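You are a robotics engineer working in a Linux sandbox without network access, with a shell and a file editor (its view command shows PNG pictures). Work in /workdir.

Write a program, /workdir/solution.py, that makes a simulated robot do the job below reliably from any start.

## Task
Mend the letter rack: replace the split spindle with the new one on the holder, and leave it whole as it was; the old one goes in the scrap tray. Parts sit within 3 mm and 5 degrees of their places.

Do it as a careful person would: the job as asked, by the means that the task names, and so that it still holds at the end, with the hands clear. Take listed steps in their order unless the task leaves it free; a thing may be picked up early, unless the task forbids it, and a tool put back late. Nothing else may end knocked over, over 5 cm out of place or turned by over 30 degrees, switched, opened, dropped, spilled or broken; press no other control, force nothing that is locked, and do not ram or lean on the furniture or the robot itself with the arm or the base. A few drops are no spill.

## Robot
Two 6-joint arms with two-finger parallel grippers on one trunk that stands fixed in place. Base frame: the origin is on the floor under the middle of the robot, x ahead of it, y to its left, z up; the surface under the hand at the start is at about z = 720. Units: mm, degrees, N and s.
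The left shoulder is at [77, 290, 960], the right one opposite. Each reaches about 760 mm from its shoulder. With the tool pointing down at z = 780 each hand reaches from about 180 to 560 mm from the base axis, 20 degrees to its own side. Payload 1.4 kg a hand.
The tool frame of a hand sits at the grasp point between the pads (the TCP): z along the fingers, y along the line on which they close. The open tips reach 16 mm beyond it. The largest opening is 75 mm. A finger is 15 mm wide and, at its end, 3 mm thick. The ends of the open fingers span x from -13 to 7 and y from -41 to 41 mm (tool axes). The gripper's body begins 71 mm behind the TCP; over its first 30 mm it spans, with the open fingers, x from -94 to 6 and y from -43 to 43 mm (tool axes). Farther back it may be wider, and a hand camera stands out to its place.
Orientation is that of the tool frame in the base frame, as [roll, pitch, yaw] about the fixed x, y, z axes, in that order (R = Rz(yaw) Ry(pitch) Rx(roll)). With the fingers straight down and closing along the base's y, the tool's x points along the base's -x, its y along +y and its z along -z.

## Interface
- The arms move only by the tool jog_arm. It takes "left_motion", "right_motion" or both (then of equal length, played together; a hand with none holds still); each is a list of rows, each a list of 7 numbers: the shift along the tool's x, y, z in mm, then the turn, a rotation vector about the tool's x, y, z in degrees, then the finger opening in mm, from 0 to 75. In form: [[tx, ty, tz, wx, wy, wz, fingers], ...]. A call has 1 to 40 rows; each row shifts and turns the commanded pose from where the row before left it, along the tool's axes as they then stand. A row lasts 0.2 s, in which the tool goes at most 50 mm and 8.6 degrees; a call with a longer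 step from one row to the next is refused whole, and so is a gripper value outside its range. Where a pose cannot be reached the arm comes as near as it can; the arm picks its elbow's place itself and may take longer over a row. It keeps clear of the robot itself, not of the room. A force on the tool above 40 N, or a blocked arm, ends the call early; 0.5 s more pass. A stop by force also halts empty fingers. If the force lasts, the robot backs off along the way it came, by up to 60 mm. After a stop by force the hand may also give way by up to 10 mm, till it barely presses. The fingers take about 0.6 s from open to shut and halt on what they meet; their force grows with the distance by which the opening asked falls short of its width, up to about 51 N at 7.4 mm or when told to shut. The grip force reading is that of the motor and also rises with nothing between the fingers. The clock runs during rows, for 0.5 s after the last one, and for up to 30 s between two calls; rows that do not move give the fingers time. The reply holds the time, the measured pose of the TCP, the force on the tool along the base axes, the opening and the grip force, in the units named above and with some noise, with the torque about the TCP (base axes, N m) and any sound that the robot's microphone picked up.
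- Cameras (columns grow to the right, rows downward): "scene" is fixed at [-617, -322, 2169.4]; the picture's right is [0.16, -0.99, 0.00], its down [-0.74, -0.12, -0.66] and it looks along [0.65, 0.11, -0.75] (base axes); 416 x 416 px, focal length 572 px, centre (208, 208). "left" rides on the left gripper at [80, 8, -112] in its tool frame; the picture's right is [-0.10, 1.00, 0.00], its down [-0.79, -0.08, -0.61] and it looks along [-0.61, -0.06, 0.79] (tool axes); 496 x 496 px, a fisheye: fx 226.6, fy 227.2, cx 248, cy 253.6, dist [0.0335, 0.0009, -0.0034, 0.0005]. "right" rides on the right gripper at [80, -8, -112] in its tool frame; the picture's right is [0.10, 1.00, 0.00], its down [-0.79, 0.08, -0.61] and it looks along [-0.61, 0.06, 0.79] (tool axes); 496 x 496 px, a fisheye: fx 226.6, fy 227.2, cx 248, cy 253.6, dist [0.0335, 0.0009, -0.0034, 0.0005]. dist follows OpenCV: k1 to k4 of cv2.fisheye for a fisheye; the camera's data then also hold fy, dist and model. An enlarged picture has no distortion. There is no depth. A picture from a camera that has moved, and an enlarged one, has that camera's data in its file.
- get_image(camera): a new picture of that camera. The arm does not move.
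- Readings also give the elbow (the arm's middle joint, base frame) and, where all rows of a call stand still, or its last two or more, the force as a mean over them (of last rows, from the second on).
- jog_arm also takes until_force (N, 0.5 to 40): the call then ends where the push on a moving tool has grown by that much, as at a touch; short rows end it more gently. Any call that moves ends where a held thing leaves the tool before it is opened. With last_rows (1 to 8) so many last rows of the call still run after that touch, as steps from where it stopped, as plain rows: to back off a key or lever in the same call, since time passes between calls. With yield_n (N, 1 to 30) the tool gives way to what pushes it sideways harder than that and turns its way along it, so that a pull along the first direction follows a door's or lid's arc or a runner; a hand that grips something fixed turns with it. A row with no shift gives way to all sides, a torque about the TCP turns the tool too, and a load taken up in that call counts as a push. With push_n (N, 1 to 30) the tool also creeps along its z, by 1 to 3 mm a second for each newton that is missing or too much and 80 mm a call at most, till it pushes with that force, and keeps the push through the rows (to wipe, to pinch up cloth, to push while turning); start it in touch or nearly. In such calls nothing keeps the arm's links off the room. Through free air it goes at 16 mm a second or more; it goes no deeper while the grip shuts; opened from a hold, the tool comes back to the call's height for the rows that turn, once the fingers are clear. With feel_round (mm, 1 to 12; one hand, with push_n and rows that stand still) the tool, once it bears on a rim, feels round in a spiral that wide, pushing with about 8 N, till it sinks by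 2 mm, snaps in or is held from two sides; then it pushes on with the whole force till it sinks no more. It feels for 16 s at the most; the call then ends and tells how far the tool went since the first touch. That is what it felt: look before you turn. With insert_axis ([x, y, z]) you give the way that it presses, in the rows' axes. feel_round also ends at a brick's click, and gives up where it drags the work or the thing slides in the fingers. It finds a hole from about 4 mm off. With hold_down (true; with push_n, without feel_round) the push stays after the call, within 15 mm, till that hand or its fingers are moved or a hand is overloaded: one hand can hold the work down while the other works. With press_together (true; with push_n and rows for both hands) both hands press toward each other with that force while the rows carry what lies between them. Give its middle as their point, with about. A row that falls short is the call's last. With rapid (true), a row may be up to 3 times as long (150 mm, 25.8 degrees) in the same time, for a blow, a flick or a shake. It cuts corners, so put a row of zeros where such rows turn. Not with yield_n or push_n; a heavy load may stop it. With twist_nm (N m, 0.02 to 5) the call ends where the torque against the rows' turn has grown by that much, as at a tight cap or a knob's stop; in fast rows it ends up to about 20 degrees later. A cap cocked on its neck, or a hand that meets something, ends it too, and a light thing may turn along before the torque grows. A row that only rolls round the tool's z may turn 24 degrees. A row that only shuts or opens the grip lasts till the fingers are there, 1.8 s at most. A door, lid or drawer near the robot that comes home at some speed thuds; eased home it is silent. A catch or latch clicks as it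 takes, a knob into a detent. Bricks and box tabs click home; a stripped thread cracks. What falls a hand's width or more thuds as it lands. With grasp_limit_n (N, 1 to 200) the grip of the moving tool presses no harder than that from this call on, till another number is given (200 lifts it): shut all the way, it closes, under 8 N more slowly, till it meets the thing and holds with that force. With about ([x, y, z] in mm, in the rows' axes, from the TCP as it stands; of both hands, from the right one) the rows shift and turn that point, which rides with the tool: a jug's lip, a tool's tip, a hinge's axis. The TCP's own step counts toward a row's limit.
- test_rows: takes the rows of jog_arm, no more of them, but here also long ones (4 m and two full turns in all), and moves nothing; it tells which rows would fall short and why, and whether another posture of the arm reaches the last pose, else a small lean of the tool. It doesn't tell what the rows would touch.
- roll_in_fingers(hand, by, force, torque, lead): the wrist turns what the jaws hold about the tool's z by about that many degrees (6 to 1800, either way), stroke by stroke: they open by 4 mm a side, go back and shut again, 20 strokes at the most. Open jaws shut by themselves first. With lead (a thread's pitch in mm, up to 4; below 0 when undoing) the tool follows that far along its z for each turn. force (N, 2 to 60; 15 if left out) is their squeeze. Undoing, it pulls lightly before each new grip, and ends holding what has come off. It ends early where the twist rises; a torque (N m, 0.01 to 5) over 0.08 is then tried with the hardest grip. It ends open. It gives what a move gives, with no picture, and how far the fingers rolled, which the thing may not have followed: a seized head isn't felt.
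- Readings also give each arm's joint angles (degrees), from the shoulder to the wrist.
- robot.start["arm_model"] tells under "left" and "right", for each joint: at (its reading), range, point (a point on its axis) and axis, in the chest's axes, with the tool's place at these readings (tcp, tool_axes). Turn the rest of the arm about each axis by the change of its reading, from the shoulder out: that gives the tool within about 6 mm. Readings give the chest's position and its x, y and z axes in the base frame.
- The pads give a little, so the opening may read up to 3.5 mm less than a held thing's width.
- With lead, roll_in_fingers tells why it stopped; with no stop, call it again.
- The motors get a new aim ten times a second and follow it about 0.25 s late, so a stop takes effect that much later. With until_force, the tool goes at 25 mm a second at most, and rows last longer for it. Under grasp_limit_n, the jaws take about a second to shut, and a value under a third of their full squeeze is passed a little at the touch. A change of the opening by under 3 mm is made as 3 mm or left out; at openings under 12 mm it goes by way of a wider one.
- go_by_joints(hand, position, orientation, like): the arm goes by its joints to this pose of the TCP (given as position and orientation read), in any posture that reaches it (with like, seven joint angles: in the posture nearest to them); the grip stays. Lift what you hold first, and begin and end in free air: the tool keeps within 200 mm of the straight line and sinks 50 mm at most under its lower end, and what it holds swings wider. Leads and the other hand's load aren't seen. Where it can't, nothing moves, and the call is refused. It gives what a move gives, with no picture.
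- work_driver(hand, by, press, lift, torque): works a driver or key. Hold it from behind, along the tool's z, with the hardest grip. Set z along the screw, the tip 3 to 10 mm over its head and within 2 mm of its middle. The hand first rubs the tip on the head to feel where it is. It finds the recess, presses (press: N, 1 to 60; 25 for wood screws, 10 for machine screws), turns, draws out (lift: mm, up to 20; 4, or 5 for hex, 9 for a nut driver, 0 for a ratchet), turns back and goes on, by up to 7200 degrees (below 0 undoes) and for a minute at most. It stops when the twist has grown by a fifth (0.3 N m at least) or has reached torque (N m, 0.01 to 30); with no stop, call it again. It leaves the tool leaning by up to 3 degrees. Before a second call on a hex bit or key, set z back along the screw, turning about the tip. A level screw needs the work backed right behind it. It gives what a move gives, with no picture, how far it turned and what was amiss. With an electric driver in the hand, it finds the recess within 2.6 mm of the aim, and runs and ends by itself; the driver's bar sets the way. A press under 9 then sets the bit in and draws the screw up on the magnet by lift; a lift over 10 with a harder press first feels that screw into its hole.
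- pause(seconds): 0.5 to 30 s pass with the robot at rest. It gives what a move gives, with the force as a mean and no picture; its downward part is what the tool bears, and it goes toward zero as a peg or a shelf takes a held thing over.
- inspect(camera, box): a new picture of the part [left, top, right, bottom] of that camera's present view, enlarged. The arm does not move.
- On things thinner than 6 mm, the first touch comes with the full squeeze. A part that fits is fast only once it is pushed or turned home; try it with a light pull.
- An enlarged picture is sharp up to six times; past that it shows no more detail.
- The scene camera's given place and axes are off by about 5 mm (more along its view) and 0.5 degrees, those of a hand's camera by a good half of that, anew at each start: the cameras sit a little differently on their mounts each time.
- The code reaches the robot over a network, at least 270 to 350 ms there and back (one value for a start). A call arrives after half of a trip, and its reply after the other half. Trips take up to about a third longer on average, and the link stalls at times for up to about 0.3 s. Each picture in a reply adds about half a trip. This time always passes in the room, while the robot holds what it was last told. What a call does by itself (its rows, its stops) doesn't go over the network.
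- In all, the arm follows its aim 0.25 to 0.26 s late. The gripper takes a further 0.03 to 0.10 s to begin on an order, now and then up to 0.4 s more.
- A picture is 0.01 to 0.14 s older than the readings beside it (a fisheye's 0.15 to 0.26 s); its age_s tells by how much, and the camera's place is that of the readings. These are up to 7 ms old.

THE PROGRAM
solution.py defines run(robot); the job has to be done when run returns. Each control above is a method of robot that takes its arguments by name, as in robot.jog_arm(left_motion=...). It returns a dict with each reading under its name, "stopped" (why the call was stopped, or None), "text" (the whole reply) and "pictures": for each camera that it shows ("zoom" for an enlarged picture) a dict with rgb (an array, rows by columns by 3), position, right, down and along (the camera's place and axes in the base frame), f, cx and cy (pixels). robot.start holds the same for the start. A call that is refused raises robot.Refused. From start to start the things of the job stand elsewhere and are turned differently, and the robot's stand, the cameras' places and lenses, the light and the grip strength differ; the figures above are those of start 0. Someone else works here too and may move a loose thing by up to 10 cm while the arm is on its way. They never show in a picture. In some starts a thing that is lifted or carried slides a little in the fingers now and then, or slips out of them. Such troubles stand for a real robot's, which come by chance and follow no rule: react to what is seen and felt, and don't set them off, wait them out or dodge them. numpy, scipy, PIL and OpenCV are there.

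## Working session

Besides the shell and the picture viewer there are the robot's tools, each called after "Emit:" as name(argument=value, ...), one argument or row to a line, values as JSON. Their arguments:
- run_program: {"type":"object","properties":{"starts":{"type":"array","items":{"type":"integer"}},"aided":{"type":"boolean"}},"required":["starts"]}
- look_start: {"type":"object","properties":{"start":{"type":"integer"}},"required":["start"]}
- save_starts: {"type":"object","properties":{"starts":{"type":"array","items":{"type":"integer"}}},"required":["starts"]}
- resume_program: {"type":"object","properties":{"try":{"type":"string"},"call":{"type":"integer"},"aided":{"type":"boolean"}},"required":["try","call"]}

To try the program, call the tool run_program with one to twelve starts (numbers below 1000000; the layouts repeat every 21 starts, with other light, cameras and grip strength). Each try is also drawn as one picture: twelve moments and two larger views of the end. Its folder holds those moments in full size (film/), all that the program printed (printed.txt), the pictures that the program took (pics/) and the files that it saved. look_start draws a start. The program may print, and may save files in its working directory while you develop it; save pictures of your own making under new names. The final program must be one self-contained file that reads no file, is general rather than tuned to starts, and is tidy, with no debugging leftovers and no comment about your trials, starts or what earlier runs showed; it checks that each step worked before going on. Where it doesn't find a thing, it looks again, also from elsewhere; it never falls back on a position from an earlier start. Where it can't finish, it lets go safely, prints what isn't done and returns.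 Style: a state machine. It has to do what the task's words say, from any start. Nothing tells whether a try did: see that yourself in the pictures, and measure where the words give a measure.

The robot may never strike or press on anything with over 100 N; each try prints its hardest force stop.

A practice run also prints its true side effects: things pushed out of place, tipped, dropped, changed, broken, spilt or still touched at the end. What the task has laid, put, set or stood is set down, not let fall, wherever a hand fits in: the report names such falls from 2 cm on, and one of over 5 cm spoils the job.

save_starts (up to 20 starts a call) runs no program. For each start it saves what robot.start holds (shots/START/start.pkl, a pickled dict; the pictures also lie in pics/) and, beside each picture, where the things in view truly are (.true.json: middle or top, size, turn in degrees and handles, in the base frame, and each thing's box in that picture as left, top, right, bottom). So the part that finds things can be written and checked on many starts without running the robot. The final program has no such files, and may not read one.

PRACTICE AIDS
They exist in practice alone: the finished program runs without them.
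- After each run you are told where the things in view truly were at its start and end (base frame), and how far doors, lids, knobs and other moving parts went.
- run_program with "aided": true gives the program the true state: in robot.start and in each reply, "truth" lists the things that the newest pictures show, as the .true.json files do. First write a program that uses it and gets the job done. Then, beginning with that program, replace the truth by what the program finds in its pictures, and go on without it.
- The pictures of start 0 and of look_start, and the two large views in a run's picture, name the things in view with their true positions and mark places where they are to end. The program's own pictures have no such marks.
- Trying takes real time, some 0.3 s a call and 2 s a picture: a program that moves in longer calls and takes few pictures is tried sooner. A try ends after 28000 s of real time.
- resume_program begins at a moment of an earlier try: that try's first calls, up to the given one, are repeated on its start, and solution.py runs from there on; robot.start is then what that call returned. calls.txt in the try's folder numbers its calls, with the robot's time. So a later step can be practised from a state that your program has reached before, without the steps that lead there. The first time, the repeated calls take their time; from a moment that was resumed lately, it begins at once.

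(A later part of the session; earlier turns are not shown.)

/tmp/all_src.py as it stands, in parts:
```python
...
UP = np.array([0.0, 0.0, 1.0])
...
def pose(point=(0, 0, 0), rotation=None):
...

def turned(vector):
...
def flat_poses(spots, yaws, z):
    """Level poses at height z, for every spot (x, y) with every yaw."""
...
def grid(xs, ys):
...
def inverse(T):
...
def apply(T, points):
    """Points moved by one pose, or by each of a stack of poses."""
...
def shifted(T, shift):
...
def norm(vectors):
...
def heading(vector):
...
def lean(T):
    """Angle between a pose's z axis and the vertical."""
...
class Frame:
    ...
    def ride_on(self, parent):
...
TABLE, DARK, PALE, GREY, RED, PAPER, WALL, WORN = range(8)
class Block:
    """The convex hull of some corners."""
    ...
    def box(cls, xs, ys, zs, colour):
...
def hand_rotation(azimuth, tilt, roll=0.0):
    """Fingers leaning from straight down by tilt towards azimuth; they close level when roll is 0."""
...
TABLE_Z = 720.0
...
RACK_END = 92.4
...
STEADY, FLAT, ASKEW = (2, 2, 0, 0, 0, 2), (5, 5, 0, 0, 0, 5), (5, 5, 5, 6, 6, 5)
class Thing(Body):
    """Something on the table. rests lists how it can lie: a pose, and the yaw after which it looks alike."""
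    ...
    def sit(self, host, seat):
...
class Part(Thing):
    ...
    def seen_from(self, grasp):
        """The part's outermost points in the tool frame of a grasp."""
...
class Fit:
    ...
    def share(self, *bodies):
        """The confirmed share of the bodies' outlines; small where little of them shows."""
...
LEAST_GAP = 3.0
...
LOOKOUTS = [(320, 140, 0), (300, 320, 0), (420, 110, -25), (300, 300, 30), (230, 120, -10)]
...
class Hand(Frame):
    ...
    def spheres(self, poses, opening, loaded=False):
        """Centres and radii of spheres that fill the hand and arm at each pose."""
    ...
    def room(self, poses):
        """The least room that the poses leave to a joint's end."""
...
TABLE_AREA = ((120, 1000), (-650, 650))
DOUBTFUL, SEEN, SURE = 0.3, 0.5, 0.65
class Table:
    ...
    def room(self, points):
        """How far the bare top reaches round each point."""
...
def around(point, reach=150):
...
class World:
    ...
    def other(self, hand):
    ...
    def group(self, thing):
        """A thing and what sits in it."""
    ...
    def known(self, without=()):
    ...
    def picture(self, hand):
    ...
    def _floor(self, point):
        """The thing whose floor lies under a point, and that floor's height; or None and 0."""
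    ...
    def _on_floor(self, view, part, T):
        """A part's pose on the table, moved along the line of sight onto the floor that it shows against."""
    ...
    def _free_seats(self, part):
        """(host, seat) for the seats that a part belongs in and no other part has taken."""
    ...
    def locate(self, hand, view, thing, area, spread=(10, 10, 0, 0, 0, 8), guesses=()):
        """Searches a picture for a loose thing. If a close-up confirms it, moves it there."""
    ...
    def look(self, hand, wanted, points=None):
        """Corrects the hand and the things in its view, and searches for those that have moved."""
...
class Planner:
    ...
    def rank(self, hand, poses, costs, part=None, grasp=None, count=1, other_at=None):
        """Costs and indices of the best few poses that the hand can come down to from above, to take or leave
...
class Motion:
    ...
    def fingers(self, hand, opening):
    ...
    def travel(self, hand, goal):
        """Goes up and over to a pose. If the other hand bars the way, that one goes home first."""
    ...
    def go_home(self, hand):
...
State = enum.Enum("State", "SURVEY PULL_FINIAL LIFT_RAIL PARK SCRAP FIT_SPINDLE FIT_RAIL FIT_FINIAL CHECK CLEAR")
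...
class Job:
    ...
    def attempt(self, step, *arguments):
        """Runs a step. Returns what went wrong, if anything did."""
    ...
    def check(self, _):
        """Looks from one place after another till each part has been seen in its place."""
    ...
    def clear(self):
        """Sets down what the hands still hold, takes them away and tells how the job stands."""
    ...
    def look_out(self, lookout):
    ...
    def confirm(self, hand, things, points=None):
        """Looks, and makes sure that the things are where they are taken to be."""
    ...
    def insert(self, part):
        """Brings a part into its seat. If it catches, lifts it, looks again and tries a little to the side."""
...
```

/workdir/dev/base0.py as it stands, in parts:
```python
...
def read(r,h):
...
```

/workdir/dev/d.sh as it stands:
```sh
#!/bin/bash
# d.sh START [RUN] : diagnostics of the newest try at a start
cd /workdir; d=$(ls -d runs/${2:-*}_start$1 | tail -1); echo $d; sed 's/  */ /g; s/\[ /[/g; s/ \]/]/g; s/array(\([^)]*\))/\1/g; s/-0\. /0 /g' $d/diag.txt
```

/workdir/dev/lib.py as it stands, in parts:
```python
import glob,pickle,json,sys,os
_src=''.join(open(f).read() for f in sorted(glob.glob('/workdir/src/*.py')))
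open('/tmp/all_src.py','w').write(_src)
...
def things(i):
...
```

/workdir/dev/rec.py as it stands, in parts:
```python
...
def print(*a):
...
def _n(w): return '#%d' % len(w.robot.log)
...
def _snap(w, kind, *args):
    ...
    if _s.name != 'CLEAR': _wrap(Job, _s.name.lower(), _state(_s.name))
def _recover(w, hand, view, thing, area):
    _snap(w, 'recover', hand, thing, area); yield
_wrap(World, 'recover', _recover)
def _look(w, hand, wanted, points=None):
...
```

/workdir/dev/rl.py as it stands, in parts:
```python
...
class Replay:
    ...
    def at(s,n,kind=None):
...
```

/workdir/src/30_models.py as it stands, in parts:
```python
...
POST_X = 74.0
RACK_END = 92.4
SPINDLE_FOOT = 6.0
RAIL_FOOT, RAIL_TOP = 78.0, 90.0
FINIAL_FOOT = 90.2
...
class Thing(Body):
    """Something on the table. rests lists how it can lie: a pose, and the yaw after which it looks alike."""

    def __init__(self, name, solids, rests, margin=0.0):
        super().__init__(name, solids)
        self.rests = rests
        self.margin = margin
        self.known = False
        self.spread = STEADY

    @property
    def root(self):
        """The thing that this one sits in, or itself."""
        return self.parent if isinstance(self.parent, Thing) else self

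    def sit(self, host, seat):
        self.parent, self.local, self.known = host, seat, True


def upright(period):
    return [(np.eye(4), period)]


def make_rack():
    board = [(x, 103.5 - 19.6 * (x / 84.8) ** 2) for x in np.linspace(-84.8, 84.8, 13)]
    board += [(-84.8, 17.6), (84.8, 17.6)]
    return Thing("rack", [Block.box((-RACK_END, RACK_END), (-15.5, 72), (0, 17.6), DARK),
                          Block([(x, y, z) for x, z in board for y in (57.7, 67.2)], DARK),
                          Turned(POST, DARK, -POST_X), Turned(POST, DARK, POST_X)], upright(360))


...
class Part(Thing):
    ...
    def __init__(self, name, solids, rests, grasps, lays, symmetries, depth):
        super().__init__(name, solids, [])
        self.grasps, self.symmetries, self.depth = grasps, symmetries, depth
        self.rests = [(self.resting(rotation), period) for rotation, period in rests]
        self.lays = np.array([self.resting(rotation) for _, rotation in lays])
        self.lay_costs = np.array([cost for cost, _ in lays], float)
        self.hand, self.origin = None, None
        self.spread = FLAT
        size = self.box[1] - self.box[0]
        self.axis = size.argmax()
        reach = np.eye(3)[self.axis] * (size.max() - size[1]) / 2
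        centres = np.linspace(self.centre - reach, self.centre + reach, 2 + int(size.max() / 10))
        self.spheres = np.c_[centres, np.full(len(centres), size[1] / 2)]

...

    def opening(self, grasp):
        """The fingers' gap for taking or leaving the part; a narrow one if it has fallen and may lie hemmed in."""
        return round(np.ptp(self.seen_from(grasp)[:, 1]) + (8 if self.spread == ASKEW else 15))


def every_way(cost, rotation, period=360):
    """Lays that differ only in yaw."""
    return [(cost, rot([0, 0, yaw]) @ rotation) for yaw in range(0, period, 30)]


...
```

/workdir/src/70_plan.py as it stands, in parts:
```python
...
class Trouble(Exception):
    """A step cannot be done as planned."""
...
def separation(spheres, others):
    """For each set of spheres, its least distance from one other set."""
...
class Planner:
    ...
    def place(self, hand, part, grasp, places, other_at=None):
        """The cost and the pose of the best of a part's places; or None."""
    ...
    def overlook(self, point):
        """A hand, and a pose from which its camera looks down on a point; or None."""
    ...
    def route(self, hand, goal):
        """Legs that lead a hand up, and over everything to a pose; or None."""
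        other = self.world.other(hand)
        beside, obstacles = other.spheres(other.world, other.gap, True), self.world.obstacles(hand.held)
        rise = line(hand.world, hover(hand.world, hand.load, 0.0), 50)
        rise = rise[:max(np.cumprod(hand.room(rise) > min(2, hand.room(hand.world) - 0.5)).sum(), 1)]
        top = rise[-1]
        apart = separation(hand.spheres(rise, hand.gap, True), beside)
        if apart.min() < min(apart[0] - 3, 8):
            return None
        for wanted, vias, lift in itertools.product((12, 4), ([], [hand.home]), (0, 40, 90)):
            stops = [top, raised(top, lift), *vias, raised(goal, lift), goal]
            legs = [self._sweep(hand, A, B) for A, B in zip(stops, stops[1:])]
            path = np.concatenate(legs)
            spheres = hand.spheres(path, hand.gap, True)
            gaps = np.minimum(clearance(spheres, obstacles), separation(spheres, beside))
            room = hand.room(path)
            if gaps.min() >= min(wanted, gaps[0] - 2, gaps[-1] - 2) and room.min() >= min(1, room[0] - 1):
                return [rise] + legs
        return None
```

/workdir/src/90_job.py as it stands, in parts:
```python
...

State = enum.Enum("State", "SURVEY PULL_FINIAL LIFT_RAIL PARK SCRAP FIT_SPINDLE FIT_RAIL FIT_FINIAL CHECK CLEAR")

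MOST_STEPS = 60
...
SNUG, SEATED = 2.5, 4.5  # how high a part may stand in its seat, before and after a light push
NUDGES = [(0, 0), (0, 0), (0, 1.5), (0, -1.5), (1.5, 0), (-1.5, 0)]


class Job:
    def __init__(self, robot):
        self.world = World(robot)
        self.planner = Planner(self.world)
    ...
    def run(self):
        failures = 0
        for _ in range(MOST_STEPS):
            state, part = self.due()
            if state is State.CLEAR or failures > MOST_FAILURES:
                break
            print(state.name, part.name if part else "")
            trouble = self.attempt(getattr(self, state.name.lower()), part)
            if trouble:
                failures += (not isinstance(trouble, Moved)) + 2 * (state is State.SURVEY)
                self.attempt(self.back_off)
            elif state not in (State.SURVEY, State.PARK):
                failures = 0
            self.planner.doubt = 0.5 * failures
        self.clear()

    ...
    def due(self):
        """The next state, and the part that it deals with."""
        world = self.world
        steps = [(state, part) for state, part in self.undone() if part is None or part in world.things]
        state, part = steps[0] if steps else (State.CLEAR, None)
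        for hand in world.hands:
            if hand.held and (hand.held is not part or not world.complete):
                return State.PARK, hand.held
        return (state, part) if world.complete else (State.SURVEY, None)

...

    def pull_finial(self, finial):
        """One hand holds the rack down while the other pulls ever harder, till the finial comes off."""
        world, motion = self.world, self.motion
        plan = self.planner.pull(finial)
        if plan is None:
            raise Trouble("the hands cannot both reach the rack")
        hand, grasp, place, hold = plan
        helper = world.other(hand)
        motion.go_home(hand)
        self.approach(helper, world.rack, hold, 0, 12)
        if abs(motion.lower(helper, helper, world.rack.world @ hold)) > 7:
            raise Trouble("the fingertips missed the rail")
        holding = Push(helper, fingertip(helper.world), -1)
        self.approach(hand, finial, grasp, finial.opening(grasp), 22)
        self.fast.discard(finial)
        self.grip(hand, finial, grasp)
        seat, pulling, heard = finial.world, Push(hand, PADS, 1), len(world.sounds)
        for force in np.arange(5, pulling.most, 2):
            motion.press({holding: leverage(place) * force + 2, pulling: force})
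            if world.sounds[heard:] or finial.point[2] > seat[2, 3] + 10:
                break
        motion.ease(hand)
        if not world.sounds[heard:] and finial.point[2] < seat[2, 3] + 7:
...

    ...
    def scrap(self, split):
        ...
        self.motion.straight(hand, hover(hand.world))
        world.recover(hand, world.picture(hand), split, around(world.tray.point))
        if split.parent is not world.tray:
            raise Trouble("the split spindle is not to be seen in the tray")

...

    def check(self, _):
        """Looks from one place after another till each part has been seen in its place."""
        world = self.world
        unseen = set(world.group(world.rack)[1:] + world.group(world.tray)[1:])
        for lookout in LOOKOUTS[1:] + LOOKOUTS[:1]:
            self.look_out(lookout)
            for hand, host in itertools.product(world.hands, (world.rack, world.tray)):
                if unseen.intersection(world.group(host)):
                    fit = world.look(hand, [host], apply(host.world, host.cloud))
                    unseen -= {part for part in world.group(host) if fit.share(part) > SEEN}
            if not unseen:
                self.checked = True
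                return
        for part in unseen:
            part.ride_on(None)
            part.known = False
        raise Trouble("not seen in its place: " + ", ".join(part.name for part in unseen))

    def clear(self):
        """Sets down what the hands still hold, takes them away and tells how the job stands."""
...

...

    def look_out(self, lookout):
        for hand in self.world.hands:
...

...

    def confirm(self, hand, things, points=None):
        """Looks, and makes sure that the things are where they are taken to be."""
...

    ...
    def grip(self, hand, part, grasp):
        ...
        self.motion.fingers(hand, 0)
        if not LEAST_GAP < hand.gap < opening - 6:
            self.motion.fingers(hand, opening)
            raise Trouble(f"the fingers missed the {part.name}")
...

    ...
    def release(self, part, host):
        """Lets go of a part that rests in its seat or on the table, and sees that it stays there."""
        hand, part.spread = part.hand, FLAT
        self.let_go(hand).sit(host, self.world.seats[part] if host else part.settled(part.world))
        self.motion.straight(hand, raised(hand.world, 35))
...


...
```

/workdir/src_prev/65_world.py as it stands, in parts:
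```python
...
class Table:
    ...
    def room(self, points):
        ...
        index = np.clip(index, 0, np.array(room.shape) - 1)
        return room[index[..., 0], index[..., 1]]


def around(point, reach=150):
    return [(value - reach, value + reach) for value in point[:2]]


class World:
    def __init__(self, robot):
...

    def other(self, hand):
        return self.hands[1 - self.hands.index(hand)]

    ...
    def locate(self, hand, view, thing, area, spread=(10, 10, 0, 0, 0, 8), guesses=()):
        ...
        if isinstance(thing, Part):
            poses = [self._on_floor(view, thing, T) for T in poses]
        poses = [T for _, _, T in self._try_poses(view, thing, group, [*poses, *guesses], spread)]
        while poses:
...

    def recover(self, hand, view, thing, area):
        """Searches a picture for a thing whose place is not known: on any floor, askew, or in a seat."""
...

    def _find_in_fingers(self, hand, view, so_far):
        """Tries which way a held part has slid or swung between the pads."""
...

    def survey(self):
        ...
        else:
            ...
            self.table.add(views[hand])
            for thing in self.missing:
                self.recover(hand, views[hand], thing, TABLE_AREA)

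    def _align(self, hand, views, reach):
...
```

```bash
cd /workdir; for s in 13 25; do bash dev/d.sh $s 024 | cut -c1-220 | grep -A22 "injected drop of the rail" | head -24; done; bash dev/d.sh 28 024 | cut -c1-220 | grep -A60 "injected drop of the rail"
```

```text
 trouble: (injected drop of the rail at [233. 420. 856.], in rack [-426. -169. 136.])
 #386 ['heard: thud']
 trouble: the rail slipped out
SURVEY 
 #389 travel l t30 az0 q6 33 room20 [320. 140. 1060.] off [-1.1 2.8 -1.8]
 #390 travel r t30 az0 q6 33 room20 [320. -140. 1060.] off [-1.7 0.3 0.6]
 #394 locate l rack ('0.88', 520, [430.9, 3.5, 725.6], -86, 0)
 #395 locate r rack ('0.86', 499, [428.3, 0.9, 716.8], -86, 1)
 #396 locate l rail ('0.90', 152, [881.4, -466.8, 716.1], 44, 2)
 #396 survey [('rack', 429.0, 5.0, -86), ('hold', 619.0, -153.0, -24), ('tray', 322.0, 211.0, 133), ('leaf', 595.0, 286.0, -31)] [[0.5, 0.4, -1. , 0.5, 2.4, 1.4], [-1.2, 0.4, -0.3, 1.5, -2.4, -1.8]]
FIT_RAIL rail
 transfer rail None
 trouble: no hand can take the rail
FIT_RAIL rail
 transfer rail None
 trouble: no hand can take the rail
FIT_RAIL rail
 transfer rail None
 trouble: no hand can take the rail
FIT_RAIL rail
 transfer rail None
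 trouble: no hand can take the rail
FIT_RAIL rail
 trouble: (injected drop of the rail at [329. 50. 861.], in rack [-184. 39. 141.])
 #373 ['heard: thud']
 trouble: the rail slipped out
SURVEY 
 #376 travel l t30 az0 q6 33 room20 [320. 140. 1060.] off [-1.5 -0.6 -2.8]
 #379 travel r t30 az0 q6 33 room20 [320. -140. 1060.] off [-0.3 1.6 -0.8]
 #382 locate l rack ('0.68', 292, [423.1, -106.5, 716.6], -47, 1)
 #383 locate r rack ('0.59', 343, [435.3, -120. , 719.5], -48, 1)
 #384 locate l rail ('0.93', 171, [328.2, 43.3, 731.3], 180, 78)
 #384 survey [('rack', 427.0, -112.0, -47), ('hold', 657.0, 33.0, 73), ('tray', 342.0, 182.0, 20), ('leaf', 729.0, 258.0, -38)] [[-1.3, 1.5, -1.3, 3.3, -0.4, -1.], [1.4, 0. , 0.2, -0.1, 1.4, -0.5]]
FIT_RAIL rail
 transfer rail None
 trouble: no hand can take the rail
FIT_RAIL rail
 transfer rail None
 trouble: no hand can take the rail
FIT_RAIL rail
 transfer rail None
 trouble: no hand can take the rail
FIT_RAIL rail
 transfer rail None
 trouble: no hand can take the rail
FIT_RAIL rail
 trouble: (injected drop of the rail at [499. 20. 856.], in rack [-3. -7. 136.])
 trouble: the rail slipped out
SURVEY 
 #165 travel l t30 az0 q6 33 room20 [320. 140. 1060.] off [2. -1.2 -0.3]
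 #166 travel r t30 az0 q6 33 room20 [320. -140. 1060.] off [-1.3 -1. -1.6]
 #169 locate l rack ('0.75', 502, [504.9, 19. , 719.8], -91, 1)
 #170 locate r rack ('0.75', 498, [507.1, 16. , 719.4], -91, 0)
 #171 locate l rail ('0.89', 141, [595.4, -541.1, 730.], -1, 90)
 #171 survey [('rack', 505.0, 16.0, -91), ('hold', 540.0, -160.0, 8), ('tray', 534.0, 318.0, 89), ('leaf', 815.0, -37.0, 93)] [[0.7, 0.2, -0.3, -2.3, 1.2, 3.1], [-0.9, -0.1, -0.3, 0 , -0.8, 1.8]]
SCRAP split spindle
 transfer split spindle ('l t50 az-16 q6 13 room40', 'grasp', [-2. , -7.5, 66.9], 50)
 #172 travel r t30 az0 q6 -5 room22 [300. -320. 1060.] off [1.3 1.2 -0.3]
 #173 travel l t50 az-16 q6 13 room38 [498. 18. 868.] off [1.7 1.7 3.6]
 #175 look l d[0 1.9 0.8] e[0.5 0 -0.2 -2. 1.1 2.9] rac0.7 hol0.8 tra0.0 new0.8 rai0.4 spl0.6 spi0.6 spi0.7
 #178 look lz d[1.6 0.7 0.7] e[0.3 0. -0.3 -2.1 1.1 3.] rac0.8 hol0.8 tra0.0 new0.8 rai0.4 fin0.3 spl0.7 spi0.7 spi0.7
 #182 settle 4 [0.2 0.1 31.7] [-0.1 -0.5 -0.]
 #186 ['stopped in row 1 (left hand): the arm was blocked (hand on something outside); the commanded pose is now the measured one']
 trouble: stopped in row 1 (left hand): the arm was blocked (hand on something outside); the commanded pose is now the measured one
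SCRAP split spindle
 transfer split spindle ('l t40 az-16 q6 15 room34', 'grasp', [-1.8, -6.8, 68.2], 40)
 #191 travel l t40 az-16 q6 15 room31 [498. 18. 870.] off [-3. 0.7 -2.5]
 #192 look l d[-1.7 -1. -1.2] e[0.5 0.1 -0.2 -2. 1. 2.9] rac0.7 hol0.8 tra0.3 new0.8 rai0.4 fin0.6 spl0.6 spi0.6 spi0.6
 #195 look lz d[0.1 0 0.4] e[0.5 0 -0.1 -2.2 0.9 2.9] rac0.7 hol0.8 tra0.2 new0.8 rai0.5 fin0.6 spl0.7 spi0.7 spi0.7
 #203 settle 8 [1. 0.2 31.2] [-0.2 -0.3 0.]
 #207 ['stopped in row 1 (left hand): the arm was blocked (hand on something outside); the commanded pose is now the measured one']
 trouble: stopped in row 1 (left hand): the arm was blocked (hand on something outside); the commanded pose is now the measured one
SCRAP split spindle
 transfer split spindle ('l t40 az-16 q6 15 room34', 'grasp', [-1.8, -6.8, 68.2], 40)
 #212 travel l t40 az-16 q6 15 room31 [499. 18. 870.] off [-3.8 2.6 -7.9]
 #213 look l d[0.6 2.1 -0.6] e[0.3 0. 0 -2.1 1. 3.] rac0.7 hol0.8 tra0.3 new0.6 rai0.4 fin0.6 spl0.6 spi0.7 spi0.6
 #216 look lz d[0.7 -1.3 0.4] e[0.4 0.1 -0.2 -2.3 1.2 2.8] rac0.7 hol0.9 tra0.4 new0.8 rai0.5 fin0.7 spl0.7 spi0.6 spi0.8
 #216 settle 0 [-0.2 -0.7 31.4] [0.2 -0.4 0.1]
 #220 ['stopped in row 1 (left hand): the arm was blocked (hand on something outside); the commanded pose is now the measured one']
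 trouble: stopped in row 1 (left hand): the arm was blocked (hand on something outside); the commanded pose is now the measured one
SCRAP split spindle
 transfer split spindle ('l t40 az-92 q6 -61 room22', 'grasp', [-7. , 0. , 68.2], 40)
 #225 travel l t40 az-92 q6 -61 room17 [506. 23. 870.] off [-2.8 1.4 -1.7]
 #228 locate l rack None
 #228 look l d[-2.8 -2.8 -0.4] e[0.8 0.1 -0.1 -2.2 1.1 3.] rac0.6 hol0.7 new0.6 rai0.4 fin0.3 spl0.2 spi0.2 spi0.0
 #232 locate l rack ('0.53', 239, [506.9, 15.3, 720.], -92, 0)
 #232 look lz d[0.3 0.3 0.5] e[0.8 0 0 -2.2 1.3 2.8] rac0.6 hol0.5 new0.9 rai0.4 fin0.3 spl0.1 spi0.0 spi0.2
 #234 settle 2 [-0.4 -0.3 22.7] [-0.2 -0.1 -0.2]
 #238 settle 3 [0.2 0.4 -0.8] [0.2 0.4 -0.2]
 #247 lift None gap 19.0 0:0.2/0.1/-4 0:1.3/0.2/-7 2:1.6/0.5/-9 7:1.6/0.7/-8 10:1.0/0.3/-8 12:1.4/0.4/-9 17:0.5/0.4/-8 19:0.5/0.5/-9
 #249 look lz d[-0.3 -0.3 -0.4] e[0.9 0. -0.1 -2.1 1.5 3.] rac0.6 hol0.5 new0.9 rai0.5 fin0.2 spl0.1 spi0.1 spi0.4 held 13/189 grip [0.3 0 0.2] [-0.1 0 0.1]
 #252 travel l t34 az-26 q6 88 room30 [527. 335. 891.] off [-0.6 -0.7 -3.1]
 #253 look l d[0 1.9 3.3] e[0.7 -0.4 -0.2 -2. 1.6 2.7] rac0.4 tra0.7 spl0.0 held 1/102 grip [0.3 0 0.2] [-0.1 0 0.1]
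 trouble: the split spindle is not to be seen where it was
SCRAP split spindle
 #256 travel l t35 az-60 q6 104 room14 [529. 316. 883.] off [-1.2 0.8 -0.]
 #257 look l d[0.1 -0.2 -0.3] e[0.7 -0.2 -0.2 -2. 1.2 2.9] rac0.8 tra0.6 fin0.7 spl0.0 spi0.4 spi0.6 held 0/102 grip [0.3 0 0.2] [-0.1 0 0.1]
 trouble: the split spindle is not to be seen where it was
 #260 travel l t35 az-60 q6 81 room37 [362. 369. 883.] off [2. 0.9 -0.3]
 #261 look l d[2.4 -0.8 -2.5] e[1. 0.6 -0.5 -2.4 1. 3.4] rac0.6 tra0.7 fin0.6 spl0.0 spi0.4 spi0.4 held 1/102 grip [0.3 -0.1 0.2] [-0.1 0.1 0.1]
 #264 look lz d[1.4 -1. 2.6] e[1.1 0.5 -0.5 -2.4 0.1 3.4] rac0.6 tra0.6 fin0.8 spl0.0 spi0.4 spi0.6 held 3/305 grip [0.5 -0.1 0.2] [-0.1 0.1 0.1]
 #272 settle 8 [0.3 0.9 52.2] [0.4 0. -0.1]
 #292 lower -9.9 gap 19.2 51:0.6/0.4/20 51:1.8/0.3/21 50:2.3/0.8/23 50:3.1/1.2/24 49:3.3/1.2/25 48:2.5/0.6/26 47:1.8/0.6/27 47:1.8/0.6/29 32:7.5/2.5/20 21:8.5/2.7/13 17:4.6/1.5/12 13:2.1/0.7/11 9:2.2/0.9/11 7:2.2/0.7/11 
 #298 locate l split spindle None
 #298 look lz d[-1.7 1.7 -2.] e[0.8 0.6 -0.3 -2.7 0.6 3.] tra0.8 fin0.8 spl0.2(4)
 trouble: the split spindle is not to be seen where it was
 #300 travel l t30 az0 q6 -5 room22 [300. 320. 1060.] off [1.3 -0.4 -0.4]
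```

```bash
cd /workdir/dev; S=420 python3 pv.py 13 024 391 396 && cp ../view/a.png /tmp/a1.png && S=420 python3 pv.py 28 024 167 171 && cp ../view/a.png /tmp/a2.png && S=420 python3 pv.py 25 024 380 384 && python3 -c "
import cv2,numpy as np
cv2.imwrite('/workdir/view/a.png',np.concatenate([np.concatenate([im[:,:420],im[:,420:]],0) for im in map(cv2.imread,['/tmp/a1.png','/tmp/a2.png','/workdir/view/a.png'])],1));print('ok')"
```

```text
2
2
2
ok
```

View /workdir/view/a.png

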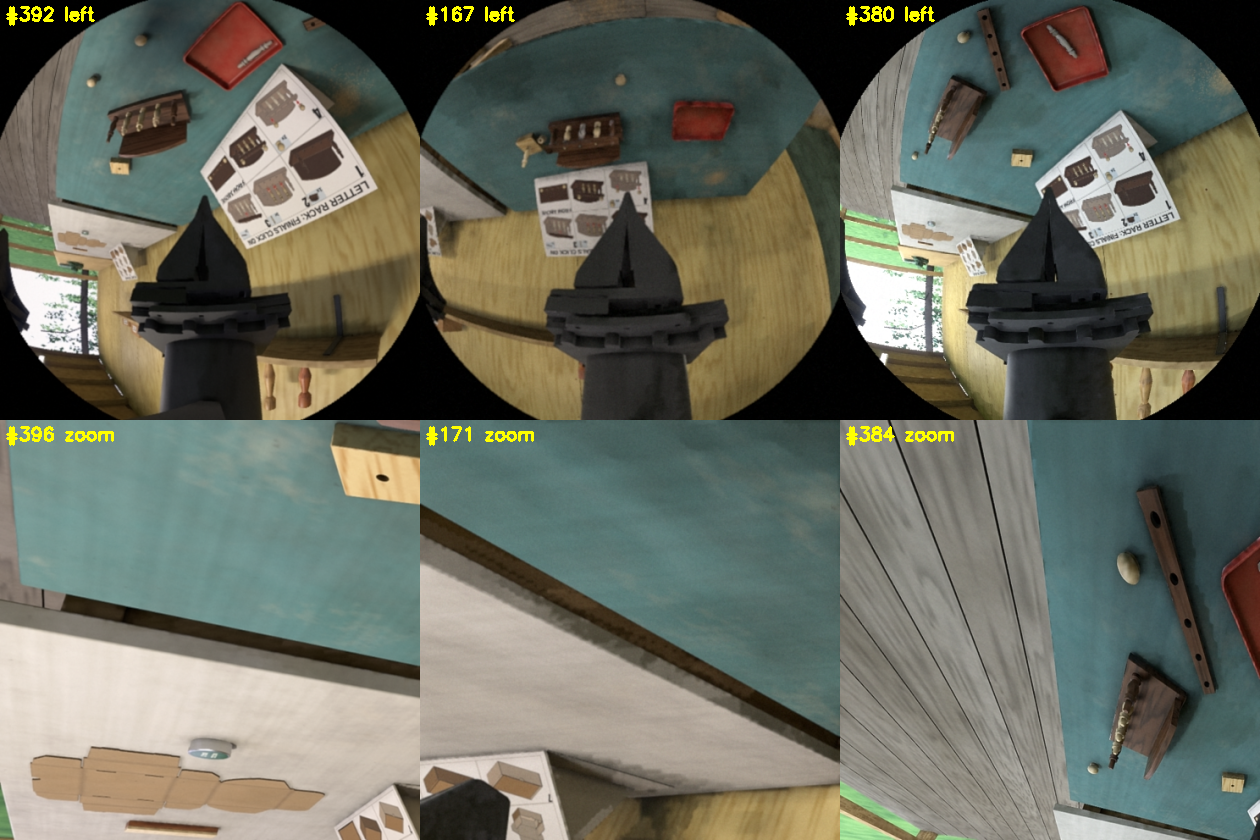

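```bash
cd /workdir; f(){ bash dev/d.sh $1 024 | awk -v a=$2 -v b=$3 '{n=substr($1,2)+0} $1~/^#/ && n>=a && n<=b' | cut -c1-330; }; echo 15; f 15 355 432; echo 14; f 14 455 545
```

```text
15
 #357 look rz d[0.2 -0.5 -1.1] e[1.2 -0.2 0.6 -0.7 1.2 -3.3] rac0.8 tra0.8 new0.9 spl0.6 spi1.0 spi1.0
 #359 travel r t20 az-59 q6 -66 room34 [278. -155. 874.] off [-0.5 0. -1.]
 #361 look r d[1. 1.2 1.9] e[1.2 -0.6 0.4 -0.7 1.3 -3.3] rac0.9 hol0.9 tra0.8 new0.7 rai0.9 fin0.8 fin0.7 spi0.8 spi0.8
 #364 look rz d[0 -0.5 -2.6] e[1.1 0 0.5 -1.2 1.4 -3.4] rac0.9 hol0.9 rai1.0 fin0.8 fin0.8
 #372 settle 8 [0.5 -0.2 18.9] [-0.1 0. -0.1]
 #376 settle 3 [-0.2 -0.6 -0.4] [-0.1 0.1 0.2]
 #380 lift None gap 19.4 1:1.1/0.2/-2 4:1.7/0.4/-2 7:0.7/0.3/-3
 #382 look rz d[0.1 0.8 1.] e[1.2 -0.3 0.5 -1. 1.3 -3.4] rac0.9 hol0.8 rai0.9 fin0.9 fin0.7 held 278/314 grip [-0.1 0.4 0.1] [0.1 0.6 -0.1]
 #384 travel r t19 az-30 q6 -109 room9 [488. -41. 874.] off [-3.5 2. 0.6]
 #385 look r d[-3.6 1.8 -0.3] e[1.6 -0.4 0.7 -0.7 1.1 -3.3] rac0.9 hol0.9 tra0.8 rai0.8 fin0.7 fin0.4 spl0.3 held 54/62 grip [-0.4 0.4 0.3] [0.1 1.4 -0.2]
 #388 look rz d[-0.3 -0.2 -1.2] e[1.6 -0.3 0.7 -0.7 1. -3.3] rac0.8 hol0.9 tra0.8 rai0.9 fin0.9 fin0.6 spl0.2 held 126/132 grip [-0.6 0.7 0.9] [0.1 1.7 -0.3]
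 #390 settle 2 [-0.4 -0.3 34.8] [0 0.2 0.1]
 #398 lower 22.2 gap 19.4 33:0.5/0.4/1 31:1.8/0.3/2 28:0.5/0.2/2 25:0.5/0.1/1 24:0.7/0.2/2 23:1.2/0.3/4 22:1.9/0.6/6 -0:0.5/0.1/8
 #399 push r 4 moved [-0.7 0.7 -1.3] F [-1.9 -0.9 2.8]
 #404 lower 21.3 gap 19.4 22:2.1/0.9/4 22:2.8/0.9/6 21:2.4/0.7/8 21:2.1/0.8/11
 #409 lift None gap 19.4 22:2.0/0.6/8 23:1.2/0.3/5 23:1.0/0.2/2 24:2.7/0.9/-0 27:5.0/1.4/-1
 #411 look rz d[1. -1.6 -0.2] e[1.3 -0.3 0.7 -0.7 1. -3.4] rac0.9 hol0.9 tra0.8 rai0.9 fin0.9 fin0.5 spl0.2 held 115/124 grip [-0.8 0.7 1.2] [0. 2.1 -0.3]
 #416 settle 5 [0.3 -0.5 23.8] [0.3 0.2 -0.1]
 #421 lower 21.7 gap 19.4 24:0.8/0.5/-1 24:1.4/0.5/1 23:2.0/0.6/3 22:1.5/0.5/4 -0:0.0/0.0/6
 #422 push r 4 moved [-4.5 -0.3 -9.8] F [0.6 0.2 -0.7]
 #430 lower 1.9 gap 19.4 11:2.7/0.8/1 8:1.7/0.8/1 7:1.0/0.3/2 4:0.7/0.5/2 2:0.4/0.4/3 2:0.4/0.4/5 -0:0.1/0.0/7
14
 #455 push r 4 moved [-2. -0.7 -9.] F [0.3 0.6 0.5]
 #464 lower -1.1 gap 19.1 9:0.9/0.3/1 7:0.7/0.3/2 6:0.5/0.3/3 3:0.2/0.3/3 -0:0.3/0.3/2 -1:1.0/0.3/4 -1:0.8/0.2/6 0:0.2/0.1/9
 #469 look rz d[-0.4 1. 0.6] e[-0.8 0.6 -0.4 2.4 -0.9 2.4] rac0.8 tra0.9 new0.8 rai0.9 fin0.7 fin0.9 spl0.4 spi0.7 spi0.8
 #471 travel r t30 az0 q6 -5 room22 [300. -320. 1060.] off [-0.7 0.9 -0.1]
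 #472 travel l t0 az178 q6 -24 room23 [323. 6. 875.] off [0.5 1.5 1.8]
 #474 look l d[1.1 1.8 -0.4] e[1.4 0.2 -0.4 1.5 4.7 -0.8] rac0.9 tra0.7 new0.8 rai0.8 fin0.7 fin0.7 spl0.3 spi0.8 spi0.8
 #477 look lz d[0.5 0.7 -0.5] e[1.2 0.3 -0.3 1.4 4.6 -0.8] rac0.8 new0.7 rai0.4 fin1.0 spi0.8 spi0.5
 #480 settle 3 [0.4 -0.3 24.8] [-0.1 -0.1 -0.]
 #483 settle 2 [0.6 0.1 -0.3] [-0.2 0. -0.]
 #488 lift None gap 19.5 1:1.0/0.3/-3 2:3.9/0.8/-5 5:1.6/0.6/-5 9:1.4/0.1/-5
 #490 look lz d[-0.8 -0.7 -0.3] e[1.4 0.3 -0.3 1.4 4.7 -0.8] rac0.8 new0.7 rai0.4 fin0.8 spi0.8 spi0.6 held 108/128 grip [-0.3 0.1 0.2] [0.1 -0.1 -0.]
 #493 travel l t0 az102 q6 94 room13 [445. 10. 877.] off [-0.4 -1. -0.2]
 #494 look l d[-1.2 -2.2 1.4] e[1.6 0.1 -0.3 1.4 4.5 -0.8] rac0.9 hol0.8 tra0.7 new0.8 rai0.9 fin0.7 fin0.5 spi0.8 spi0.8 held 24/31 grip [-0.2 0. 0.3] [0.1 -0.1 -0.]
 #497 look lz d[0.4 0.4 0.8] e[1.6 0.1 -0.4 1.4 4.6 -0.8] rac1.0 hol0.7 tra0.6 new0.8 rai1.0 fin0.9 fin0.4 spi0.9 spi0.8 held 118/132 grip [-0.3 0. 0.1] [0 0.3 -0.]
 #497 settle 0 [0.7 -0.1 27.5] [-0.5 0. -0.3]
 #507 lower 8.4 gap 19.5 24:0.7/0.4/2 23:1.0/0.2/3 21:1.3/0.2/3 16:1.7/0.4/1 14:0.9/0.3/2 12:0.7/0.4/2 10:0.4/0.4/2 9:1.9/0.3/4 9:1.8/0.4/6 -0:0.2/0.1/8
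 #508 push l 4 moved [0.3 1. -0.4] F [-0.4 1.3 4.9]
 #514 lower 7.9 gap 19.5 9:3.9/0.8/4 9:3.8/1.2/6 9:3.7/1.2/9 8:2.5/0.8/10 -0:1.3/0.2/12
 #521 lift None gap 19.5 8:1.1/0.6/9 9:3.8/0.6/6 8:3.6/1.2/2 10:3.8/1.2/-0 12:3.7/0.9/-2 13:1.7/0.7/-4 15:1.6/0.6/-6
 #523 look lz d[1.1 1.5 -0.5] e[1.4 0.1 -0.4 1.4 4.6 -0.7] rac1.0 tra0.7 new0.8 rai1.0 fin0.9 fin0.4 spi0.9 spi0.9 held 114/129 grip [-0.3 0. 0.1] [-0.1 0.1 -0.]
 #527 settle 4 [-0.1 0.4 14.3] [0.3 -0.2 0.1]
 #533 lower 5.1 gap 19.5 14:2.1/0.4/-4 10:0.7/0.3/-5 7:0.6/0.4/-5 7:0.2/0.5/-3 6:0.9/0.4/-2 -1:0.3/0.1/0
 #534 push l 4 moved [-0.2 0.7 -4.8] F [0.1 0.1 2.9]
 #539 lower 0.5 gap 19.5 1:0.8/0.3/3 1:0.4/0.4/5 1:0.3/0.3/8 0:0.9/0.3/10
 #540 push l 7 moved [0.2 1.2 -1.] F [-0.3 0.8 7.2]
 #541 push l 10 moved [-0.2 1.2 -1.8] F [-1.5 0.5 7.7]
 #542 push l 12 moved [-0.1 1.8 -2.4] F [-1. 0.2 11.]
 #543 push l 14 moved [-0.6 1.4 -2.8] F [-1.5 0.4 12.4]
 #544 ['heard: snap']
 #544 push l 17 moved [-0.5 2.1 -3.9] F [-4.2 2.1 10.5]
```

```bash
cd /workdir; cat > dev/ed.py <<'EOF'
def sub(p,old,new,n=1):
    s=open(p).read();assert s.count(old)==n,(p,old,s.count(old));open(p,'w').write(s.replace(old,new))
def span(p,a,b,new):
    s=open(p).read();i=s.index(a);j=s.index(b,i) if b else len(s);open(p,'w').write(s[:i]+new+s[j:])
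G,SO,K,M,V,SE,H,W,P,MO,J=['/workdir/src/'+f+'.py' for f in '10_geom 20_solids 25_kinematics 30_models 40_vision 45_search 60_hand 65_world 70_plan 80_motion 90_job'.split()]
EOF
cd dev; python3 - <<'EOF'
from ed import *
sub(M,'''        self.hand, self.origin = None, None
''','''        self.hand, self.origin, self.fallen = None, None, False
''')
span(M,'    def opening(self, grasp):','def every_way','''    def width(self, grasp):
        return np.ptp(self.seen_from(grasp)[:, 1])

    def opening(self, grasp):
        """The fingers' gap for taking or leaving the part; a narrow one if it has fallen and may lie hemmed in."""
        return round(self.width(grasp) + (9 if self.fallen else 15))


''')
sub(W,'''        return room[index[..., 0], index[..., 1]]
''','''        return room[index[..., 0], index[..., 1]]

    def bears(self, point):
        """Whether a point lies well within the outline of the largest bare patch."""
        _, labels, sizes, _ = cv2.connectedComponentsWithStats(cv2.medianBlur(self.bare, 3))
        sides = ConvexHull(self.cells[labels.ravel() == 1 + sizes[1:, cv2.CC_STAT_AREA].argmax(), :2]).equations
        return (sides @ [*point[:2], 1]).max() < -15
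''')
sub(W,'''            poses = [self._on_floor(view, thing, T) for T in poses]
''','''            poses = [self._on_floor(view, thing, T) for T in poses if self.table.bears(apply(T, thing.centre))]
''')
span(W,'    def recover(self','    def _find_in_fingers','''    def _guesses(self, part):
        """Poses in which a lost part would not stand out from the table: in or on a seat, or in the letter slot."""
        seats = [shifted(host.world @ seat, height * UP)
                 for host, seat in self._free_seats(part) for height in (0, part.depth)]
        spots = self.rack.world @ flat_poses(grid(range(-75, 76, 15), (20, 32, 45)), [0], BASE_TOP)
        return seats + [spot @ rest for spot in spots for rest, _ in part.rests if part is self.rail]

    def recover(self, hand, part, area):
        """Searches a new picture for a lost part: resting on a floor, in a seat, or else askew."""
        part.ride_on(None)
        view, found = self.picture(hand), []
        for spread in (FLAT, ASKEW):
            fit = self.locate(hand, view, part, area, 2 * np.array(spread), self._guesses(part))
            if fit:
                found.append((fit.share(part) + 0.15 * (spread == FLAT), spread, part.local))
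                if fit.share(part) > 0.8:
                    break
        part.known = part.fallen = bool(found)
        if found:
            _, part.spread, part.local = max(found, key=lambda item: item[0])
            for host, seat in self._free_seats(part):
                if lean(part.world) < 6 and norm(part.point - apply(host.world, seat[:3, 3])) < 6:
                    part.sit(host, seat)
            if part is self.split and self._floor(part.middle)[0] is self.tray:
                part.ride_on(self.tray)
        return part.known

''')
sub(W,'''            for thing in self.missing:
                self.recover(hand, views[hand], thing, TABLE_AREA)
''','''            for thing in self.unmapped:
                thing.known = bool(self.locate(hand, views[hand], thing, TABLE_AREA))
''')
span(W,'''    @property
    def complete(self):''','    def other(self, hand):','''    @property
    def mapped(self):
        return not self.unmapped and all(hand.calibrated for hand in self.hands)

    @property
    def unmapped(self):
        """The things, parts aside, whose places are not known."""
        return [thing for thing in self.things if not thing.known and not isinstance(thing, Part)]

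    @property
    def lost(self):
        return [thing for thing in self.things if not thing.known and isinstance(thing, Part)]

''')
sub(M,'''RACK_END = 92.4
''','''RACK_END = 92.4
BASE_TOP = 17.6
''')
sub(M,'''    board += [(-84.8, 17.6), (84.8, 17.6)]
    return Thing("rack", [Block.box((-RACK_END, RACK_END), (-15.5, 72), (0, 17.6), DARK),''','''    board += [(-84.8, BASE_TOP), (84.8, BASE_TOP)]
    return Thing("rack", [Block.box((-RACK_END, RACK_END), (-15.5, 72), (0, BASE_TOP), DARK),''')

span(P,'        apart = separation(hand.spheres(rise','            stops = [top','''        apart = separation(hand.spheres(rise, hand.gap, True), beside)
        for wanted, vias, lift in itertools.product((12, 4, 4 - 4 * self.doubt), ([], [hand.home]), (0, 40, 90)):
            if apart.min() < min(wanted, apart[0] - 3):
                continue
''')

sub(J,'''State = enum.Enum("State", "SURVEY PULL_FINIAL LIFT_RAIL PARK SCRAP FIT_SPINDLE FIT_RAIL FIT_FINIAL CHECK CLEAR")
''','''State = enum.Enum("State", "SURVEY SEEK PULL_FINIAL LIFT_RAIL PARK SCRAP FIT_SPINDLE FIT_RAIL FIT_FINIAL CHECK CLEAR")
''')
sub(J,'''NUDGES = [(0, 0), (0, 0), (0, 1.5), (0, -1.5), (1.5, 0), (-1.5, 0)]
''','''NUDGES = [(0, 0), (0, 0), (0, 1.5), (0, -1.5), (1.5, 0), (-1.5, 0)]

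# Points from above which to look: round the rack or the tray, in its frame, and all over the table.
ROUND_ABOUT = [(0, -130, 0), (0, 30, 0), (-160, -40, 0), (160, -40, 0), (0, 170, 0)]
ALL_OVER = flat_poses(grid((300, 550), (-300, 0, 300)), [0], TABLE_Z)[:, :3, 3]
''')
sub(J,'''                failures += (not isinstance(trouble, Moved)) + 2 * (state is State.SURVEY)
                self.attempt(self.back_off)
            elif state not in (State.SURVEY, State.PARK):
''','''                failures += (not isinstance(trouble, Moved)) + 2 * (state in (State.SURVEY, State.SEEK))
                self.attempt(self.back_off)
            elif state not in (State.SURVEY, State.SEEK, State.PARK):
''')
span(J,'        for hand in world.hands:\n            if hand.held and (hand.held is not part','    def pull_finial','''        if world.lost:
            state, part = State.SEEK, world.lost[0]
        if not world.mapped:
            state, part = State.SURVEY, None
        for hand in world.hands:
            if hand.held and hand.held is not part:
                return State.PARK, hand.held
        return state, part

    # The states

    def survey(self, _):
        """Looks from one place after another till the things are found. The job can go on without a leaflet."""
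        world = self.world
        first = not any(hand.calibrated for hand in world.hands)
        for count, lookout in enumerate(LOOKOUTS):
            for hand in world.hands:
                self.motion.travel(hand, hand.lookout(*lookout))
                self.motion.fingers(hand, 0)
            world.survey()
            if count >= first and world.mapped:
                return
        world.things = [thing for thing in world.things if thing.known or thing is not world.leaflet]
        if not world.mapped:
            raise Trouble("not found: " + ", ".join(thing.name for thing in world.unmapped))

    def seek(self, part):
        """Looks for a lost part where it was last, round the rack and all over; makes sure from right above."""
        world = self.world
        for hand, point in self.vantages([part.middle, *apply(world.rack.world, ROUND_ABOUT), *ALL_OVER]):
            world.look(hand, [])
            if world.recover(hand, part, around(point, 300)) and not part.parent:
                for hand, point in self.vantages([part.middle]):
                    part.known = False
                    world.look(hand, [])
                    world.recover(hand, part, around(point))
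            if part.known:
                return
        if part is world.split:
            world.things.remove(part)
        raise Trouble(f"the {part.name} is not to be found")

''')
sub(J,'''        world.recover(hand, world.picture(hand), split, around(world.tray.point))
''','''        world.recover(hand, split, around(world.tray.point))
''')
span(J,'    def check(self, _):','    def clear(self):','''    def check(self, _):
        """Looks from one place after another till each part has been seen in its place."""
        world = self.world
        for host in (world.tray, world.rack):
            unseen = world.group(host)[1:]
            for hand, _ in self.vantages([host.point] * (host is world.tray) + [*apply(host.world, ROUND_ABOUT)]):
                fit = world.look(hand, [host], apply(host.world, host.cloud))
                unseen = [part for part in unseen if fit.share(part) < SEEN]
                if not unseen:
                    break
            for part in unseen:
                part.ride_on(None)
                part.known = False
            if unseen:
                raise Trouble("not seen in its place: " + ", ".join(part.name for part in unseen))
        self.checked = True

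''')
span(J,'    def look_out(self, lookout):','    def confirm(self','''    def vantages(self, points):
        """Brings a camera over one point after another, and yields the hand that carries it with the point."""
        for point in points:
            hand, lookout = self.planner.overlook(point) or (None, None)
            if hand:
                self.motion.go_home(self.world.other(hand))
                self.motion.travel(hand, lookout)
                self.motion.fingers(hand, 0)
                yield hand, point

''')
sub(J,'''        if not LEAST_GAP < hand.gap < opening - 6:
''','''        if not LEAST_GAP < hand.gap < part.width(grasp) + 2.5:
''')
sub(J,'''        hand, part.spread = part.hand, FLAT
''','''        hand, part.spread, part.fallen = part.hand, FLAT, False
''')
EOF
sed -n '/def overlook/,/def _sweep/p' ../src/70_plan.py; grep -n "complete\|missing" ../src/*.py *.py
```

```text
    def overlook(self, point):
        """A hand, and a pose from which its camera looks down on a point; or None."""
        turns = [(azimuth, tilt, back) for azimuth in range(-120, 121, 30) for tilt in (0, 20) for back in (30, 130)]
        options = []
        for hand in self.hands:
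            eyes = [pose([*point[:2], TABLE_Z + 300]) @ turned([0, 0, azimuth]) @ pose([-back, 0, 0], hand_rotation(0, tilt))
                    for azimuth, tilt, back in turns]
            poses = np.array(eyes) @ pose(-hand.camera.local[:3, 3])
            found = self.rank(hand, poses, np.array([back / 50 + tilt / 40 for _, tilt, back in turns]))
            options += [(cost, hand, poses[index]) for cost, index in found]
        return min(options, key=lambda option: option[0])[1:] if options else None

    def _sweep(self, hand, A, B):
```

```bash
cd /workdir/dev; python3 - <<'EOF'
from ed import *
sub('rec.py','''def _recover(w, hand, view, thing, area):
    _snap(w, 'recover', hand, thing, area); yield
''','''def _recover(w, hand, thing, area):
    _snap(w, 'recover', hand, thing, area); t = time.process_time()
    r = yield
    print('    %s recover' % _n(w), thing.name, r and (thing.middle, 'in rack', apply(inverse(w.rack.world), thing.middle), 'lean %.0f' % lean(thing.world), 'askew' * (thing.spread == ASKEW), thing.parent and thing.parent.name), '%.0fs' % (time.process_time() - t))
''')
span(P,'    def overlook(self','    def _sweep','''    def overlook(self, point):
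        """A hand, and a pose from which its camera looks down on a point; or None."""
        stances = list(itertools.product(range(-120, 121, 30), (0, 15, 30), (40, 130, 220)))
        eyes = np.array([pose([*point[:2], TABLE_Z + 300]) @ turned([0, 0, azimuth])
                         @ pose([-back, 0, 0], hand_rotation(0, tilt)) for azimuth, tilt, back in stances])
        _, tilts, backs = np.transpose(stances)
        costs = backs / 50 + np.abs(np.degrees(np.arctan2(backs, 300)) - tilts - 10) / 15
        options = []
        for hand in self.hands:
            poses = eyes @ pose(-hand.camera.local[:3, 3])
            options += [(cost, hand, poses[index]) for cost, index in self.rank(hand, poses, costs)]
        return min(options, key=lambda option: option[0])[1:] if options else None

''')
EOF
cat > /tmp/t.py <<'EOF'
import sys;sys.path.insert(0,'/workdir/dev')
from rl import *
import time
for st,run,ns in ((0,'020',(247,255,268)),(13,'024',(396,)),(25,'024',(384,)),(28,'024',(171,))):
    R=Replay(st,run)
    for n in ns:
        for k in (0,1):
            R.at(n,'recover');W=R.W;h=W.hands[k];R.n=R.wide[h.name]-1;t=time.time()
            r=W.recover(h,W.rail,TABLE_AREA);p=W.rail
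            print(st,n,h.name,r and (p.middle,apply(inverse(W.rack.world),p.middle),round(heading(p.world[:3,0])),round(lean(p.world)),p.spread==ASKEW,p.parent and p.parent.name),'%.0fs'%(time.time()-t),R.fake)
EOF
python3 /tmp/t.py; grep -o "top rail middle[^;]*" ../runs/020_start0/*.txt | tail -2
```

```text
0 247 left (array([336.2 ,  43.49, 748.44]), array([-45.02,  20.66,  28.44]), -106, 89, True, None) 8s 2
0 247 right (array([321.38, -14.48, 746.59]), array([14.74, 17.75, 26.59]), -103, 92, True, None) 8s 6
0 255 left (array([347.41,  -3.41, 741.82]), array([-1.98, 41.19, 21.82]), -102, 3, True, None) 9s 8
0 255 right (array([335.67,  41.89, 747.45]), array([-44.1 ,  20.8 ,  27.45]), -107, 90, False, None) 8s 10
0 268 left False 8s 12
0 268 right False 8s 15
13 396 left (array([445.73,  13.15, 743.48]), array([-6.66, 17.05, 23.48]), -86, 0, False, None) 6s 0
13 396 right (array([467.89,   4.05, 743.48]), array([ 3.9 , 38.55, 23.48]), -86, 0, False, None) 6s 0
25 384 left (array([328.19,  49.27, 733.09]), array([-185.71,   36.68,   13.09]), 180, 77, True, None) 7s 0
25 384 right (array([325.46,  47.68, 725.88]), array([-186.4 ,   33.6 ,    5.88]), 0, 0, False, None) 8s 2
28 171 left (array([505.33,  16.21, 803.98]), array([ 0.  ,  0.  , 83.98]), -91, 0, False, 'rack') 3s 0
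28 171 right (array([505.33,  16.21, 803.98]), array([ 0.  ,  0.  , 83.98]), -91, 0, False, 'rack') 3s 0
```

```bash
cd /workdir/dev; S=496 python3 pv.py 0 020 245 254 266 && echo ok
```

```text
3
ok
```

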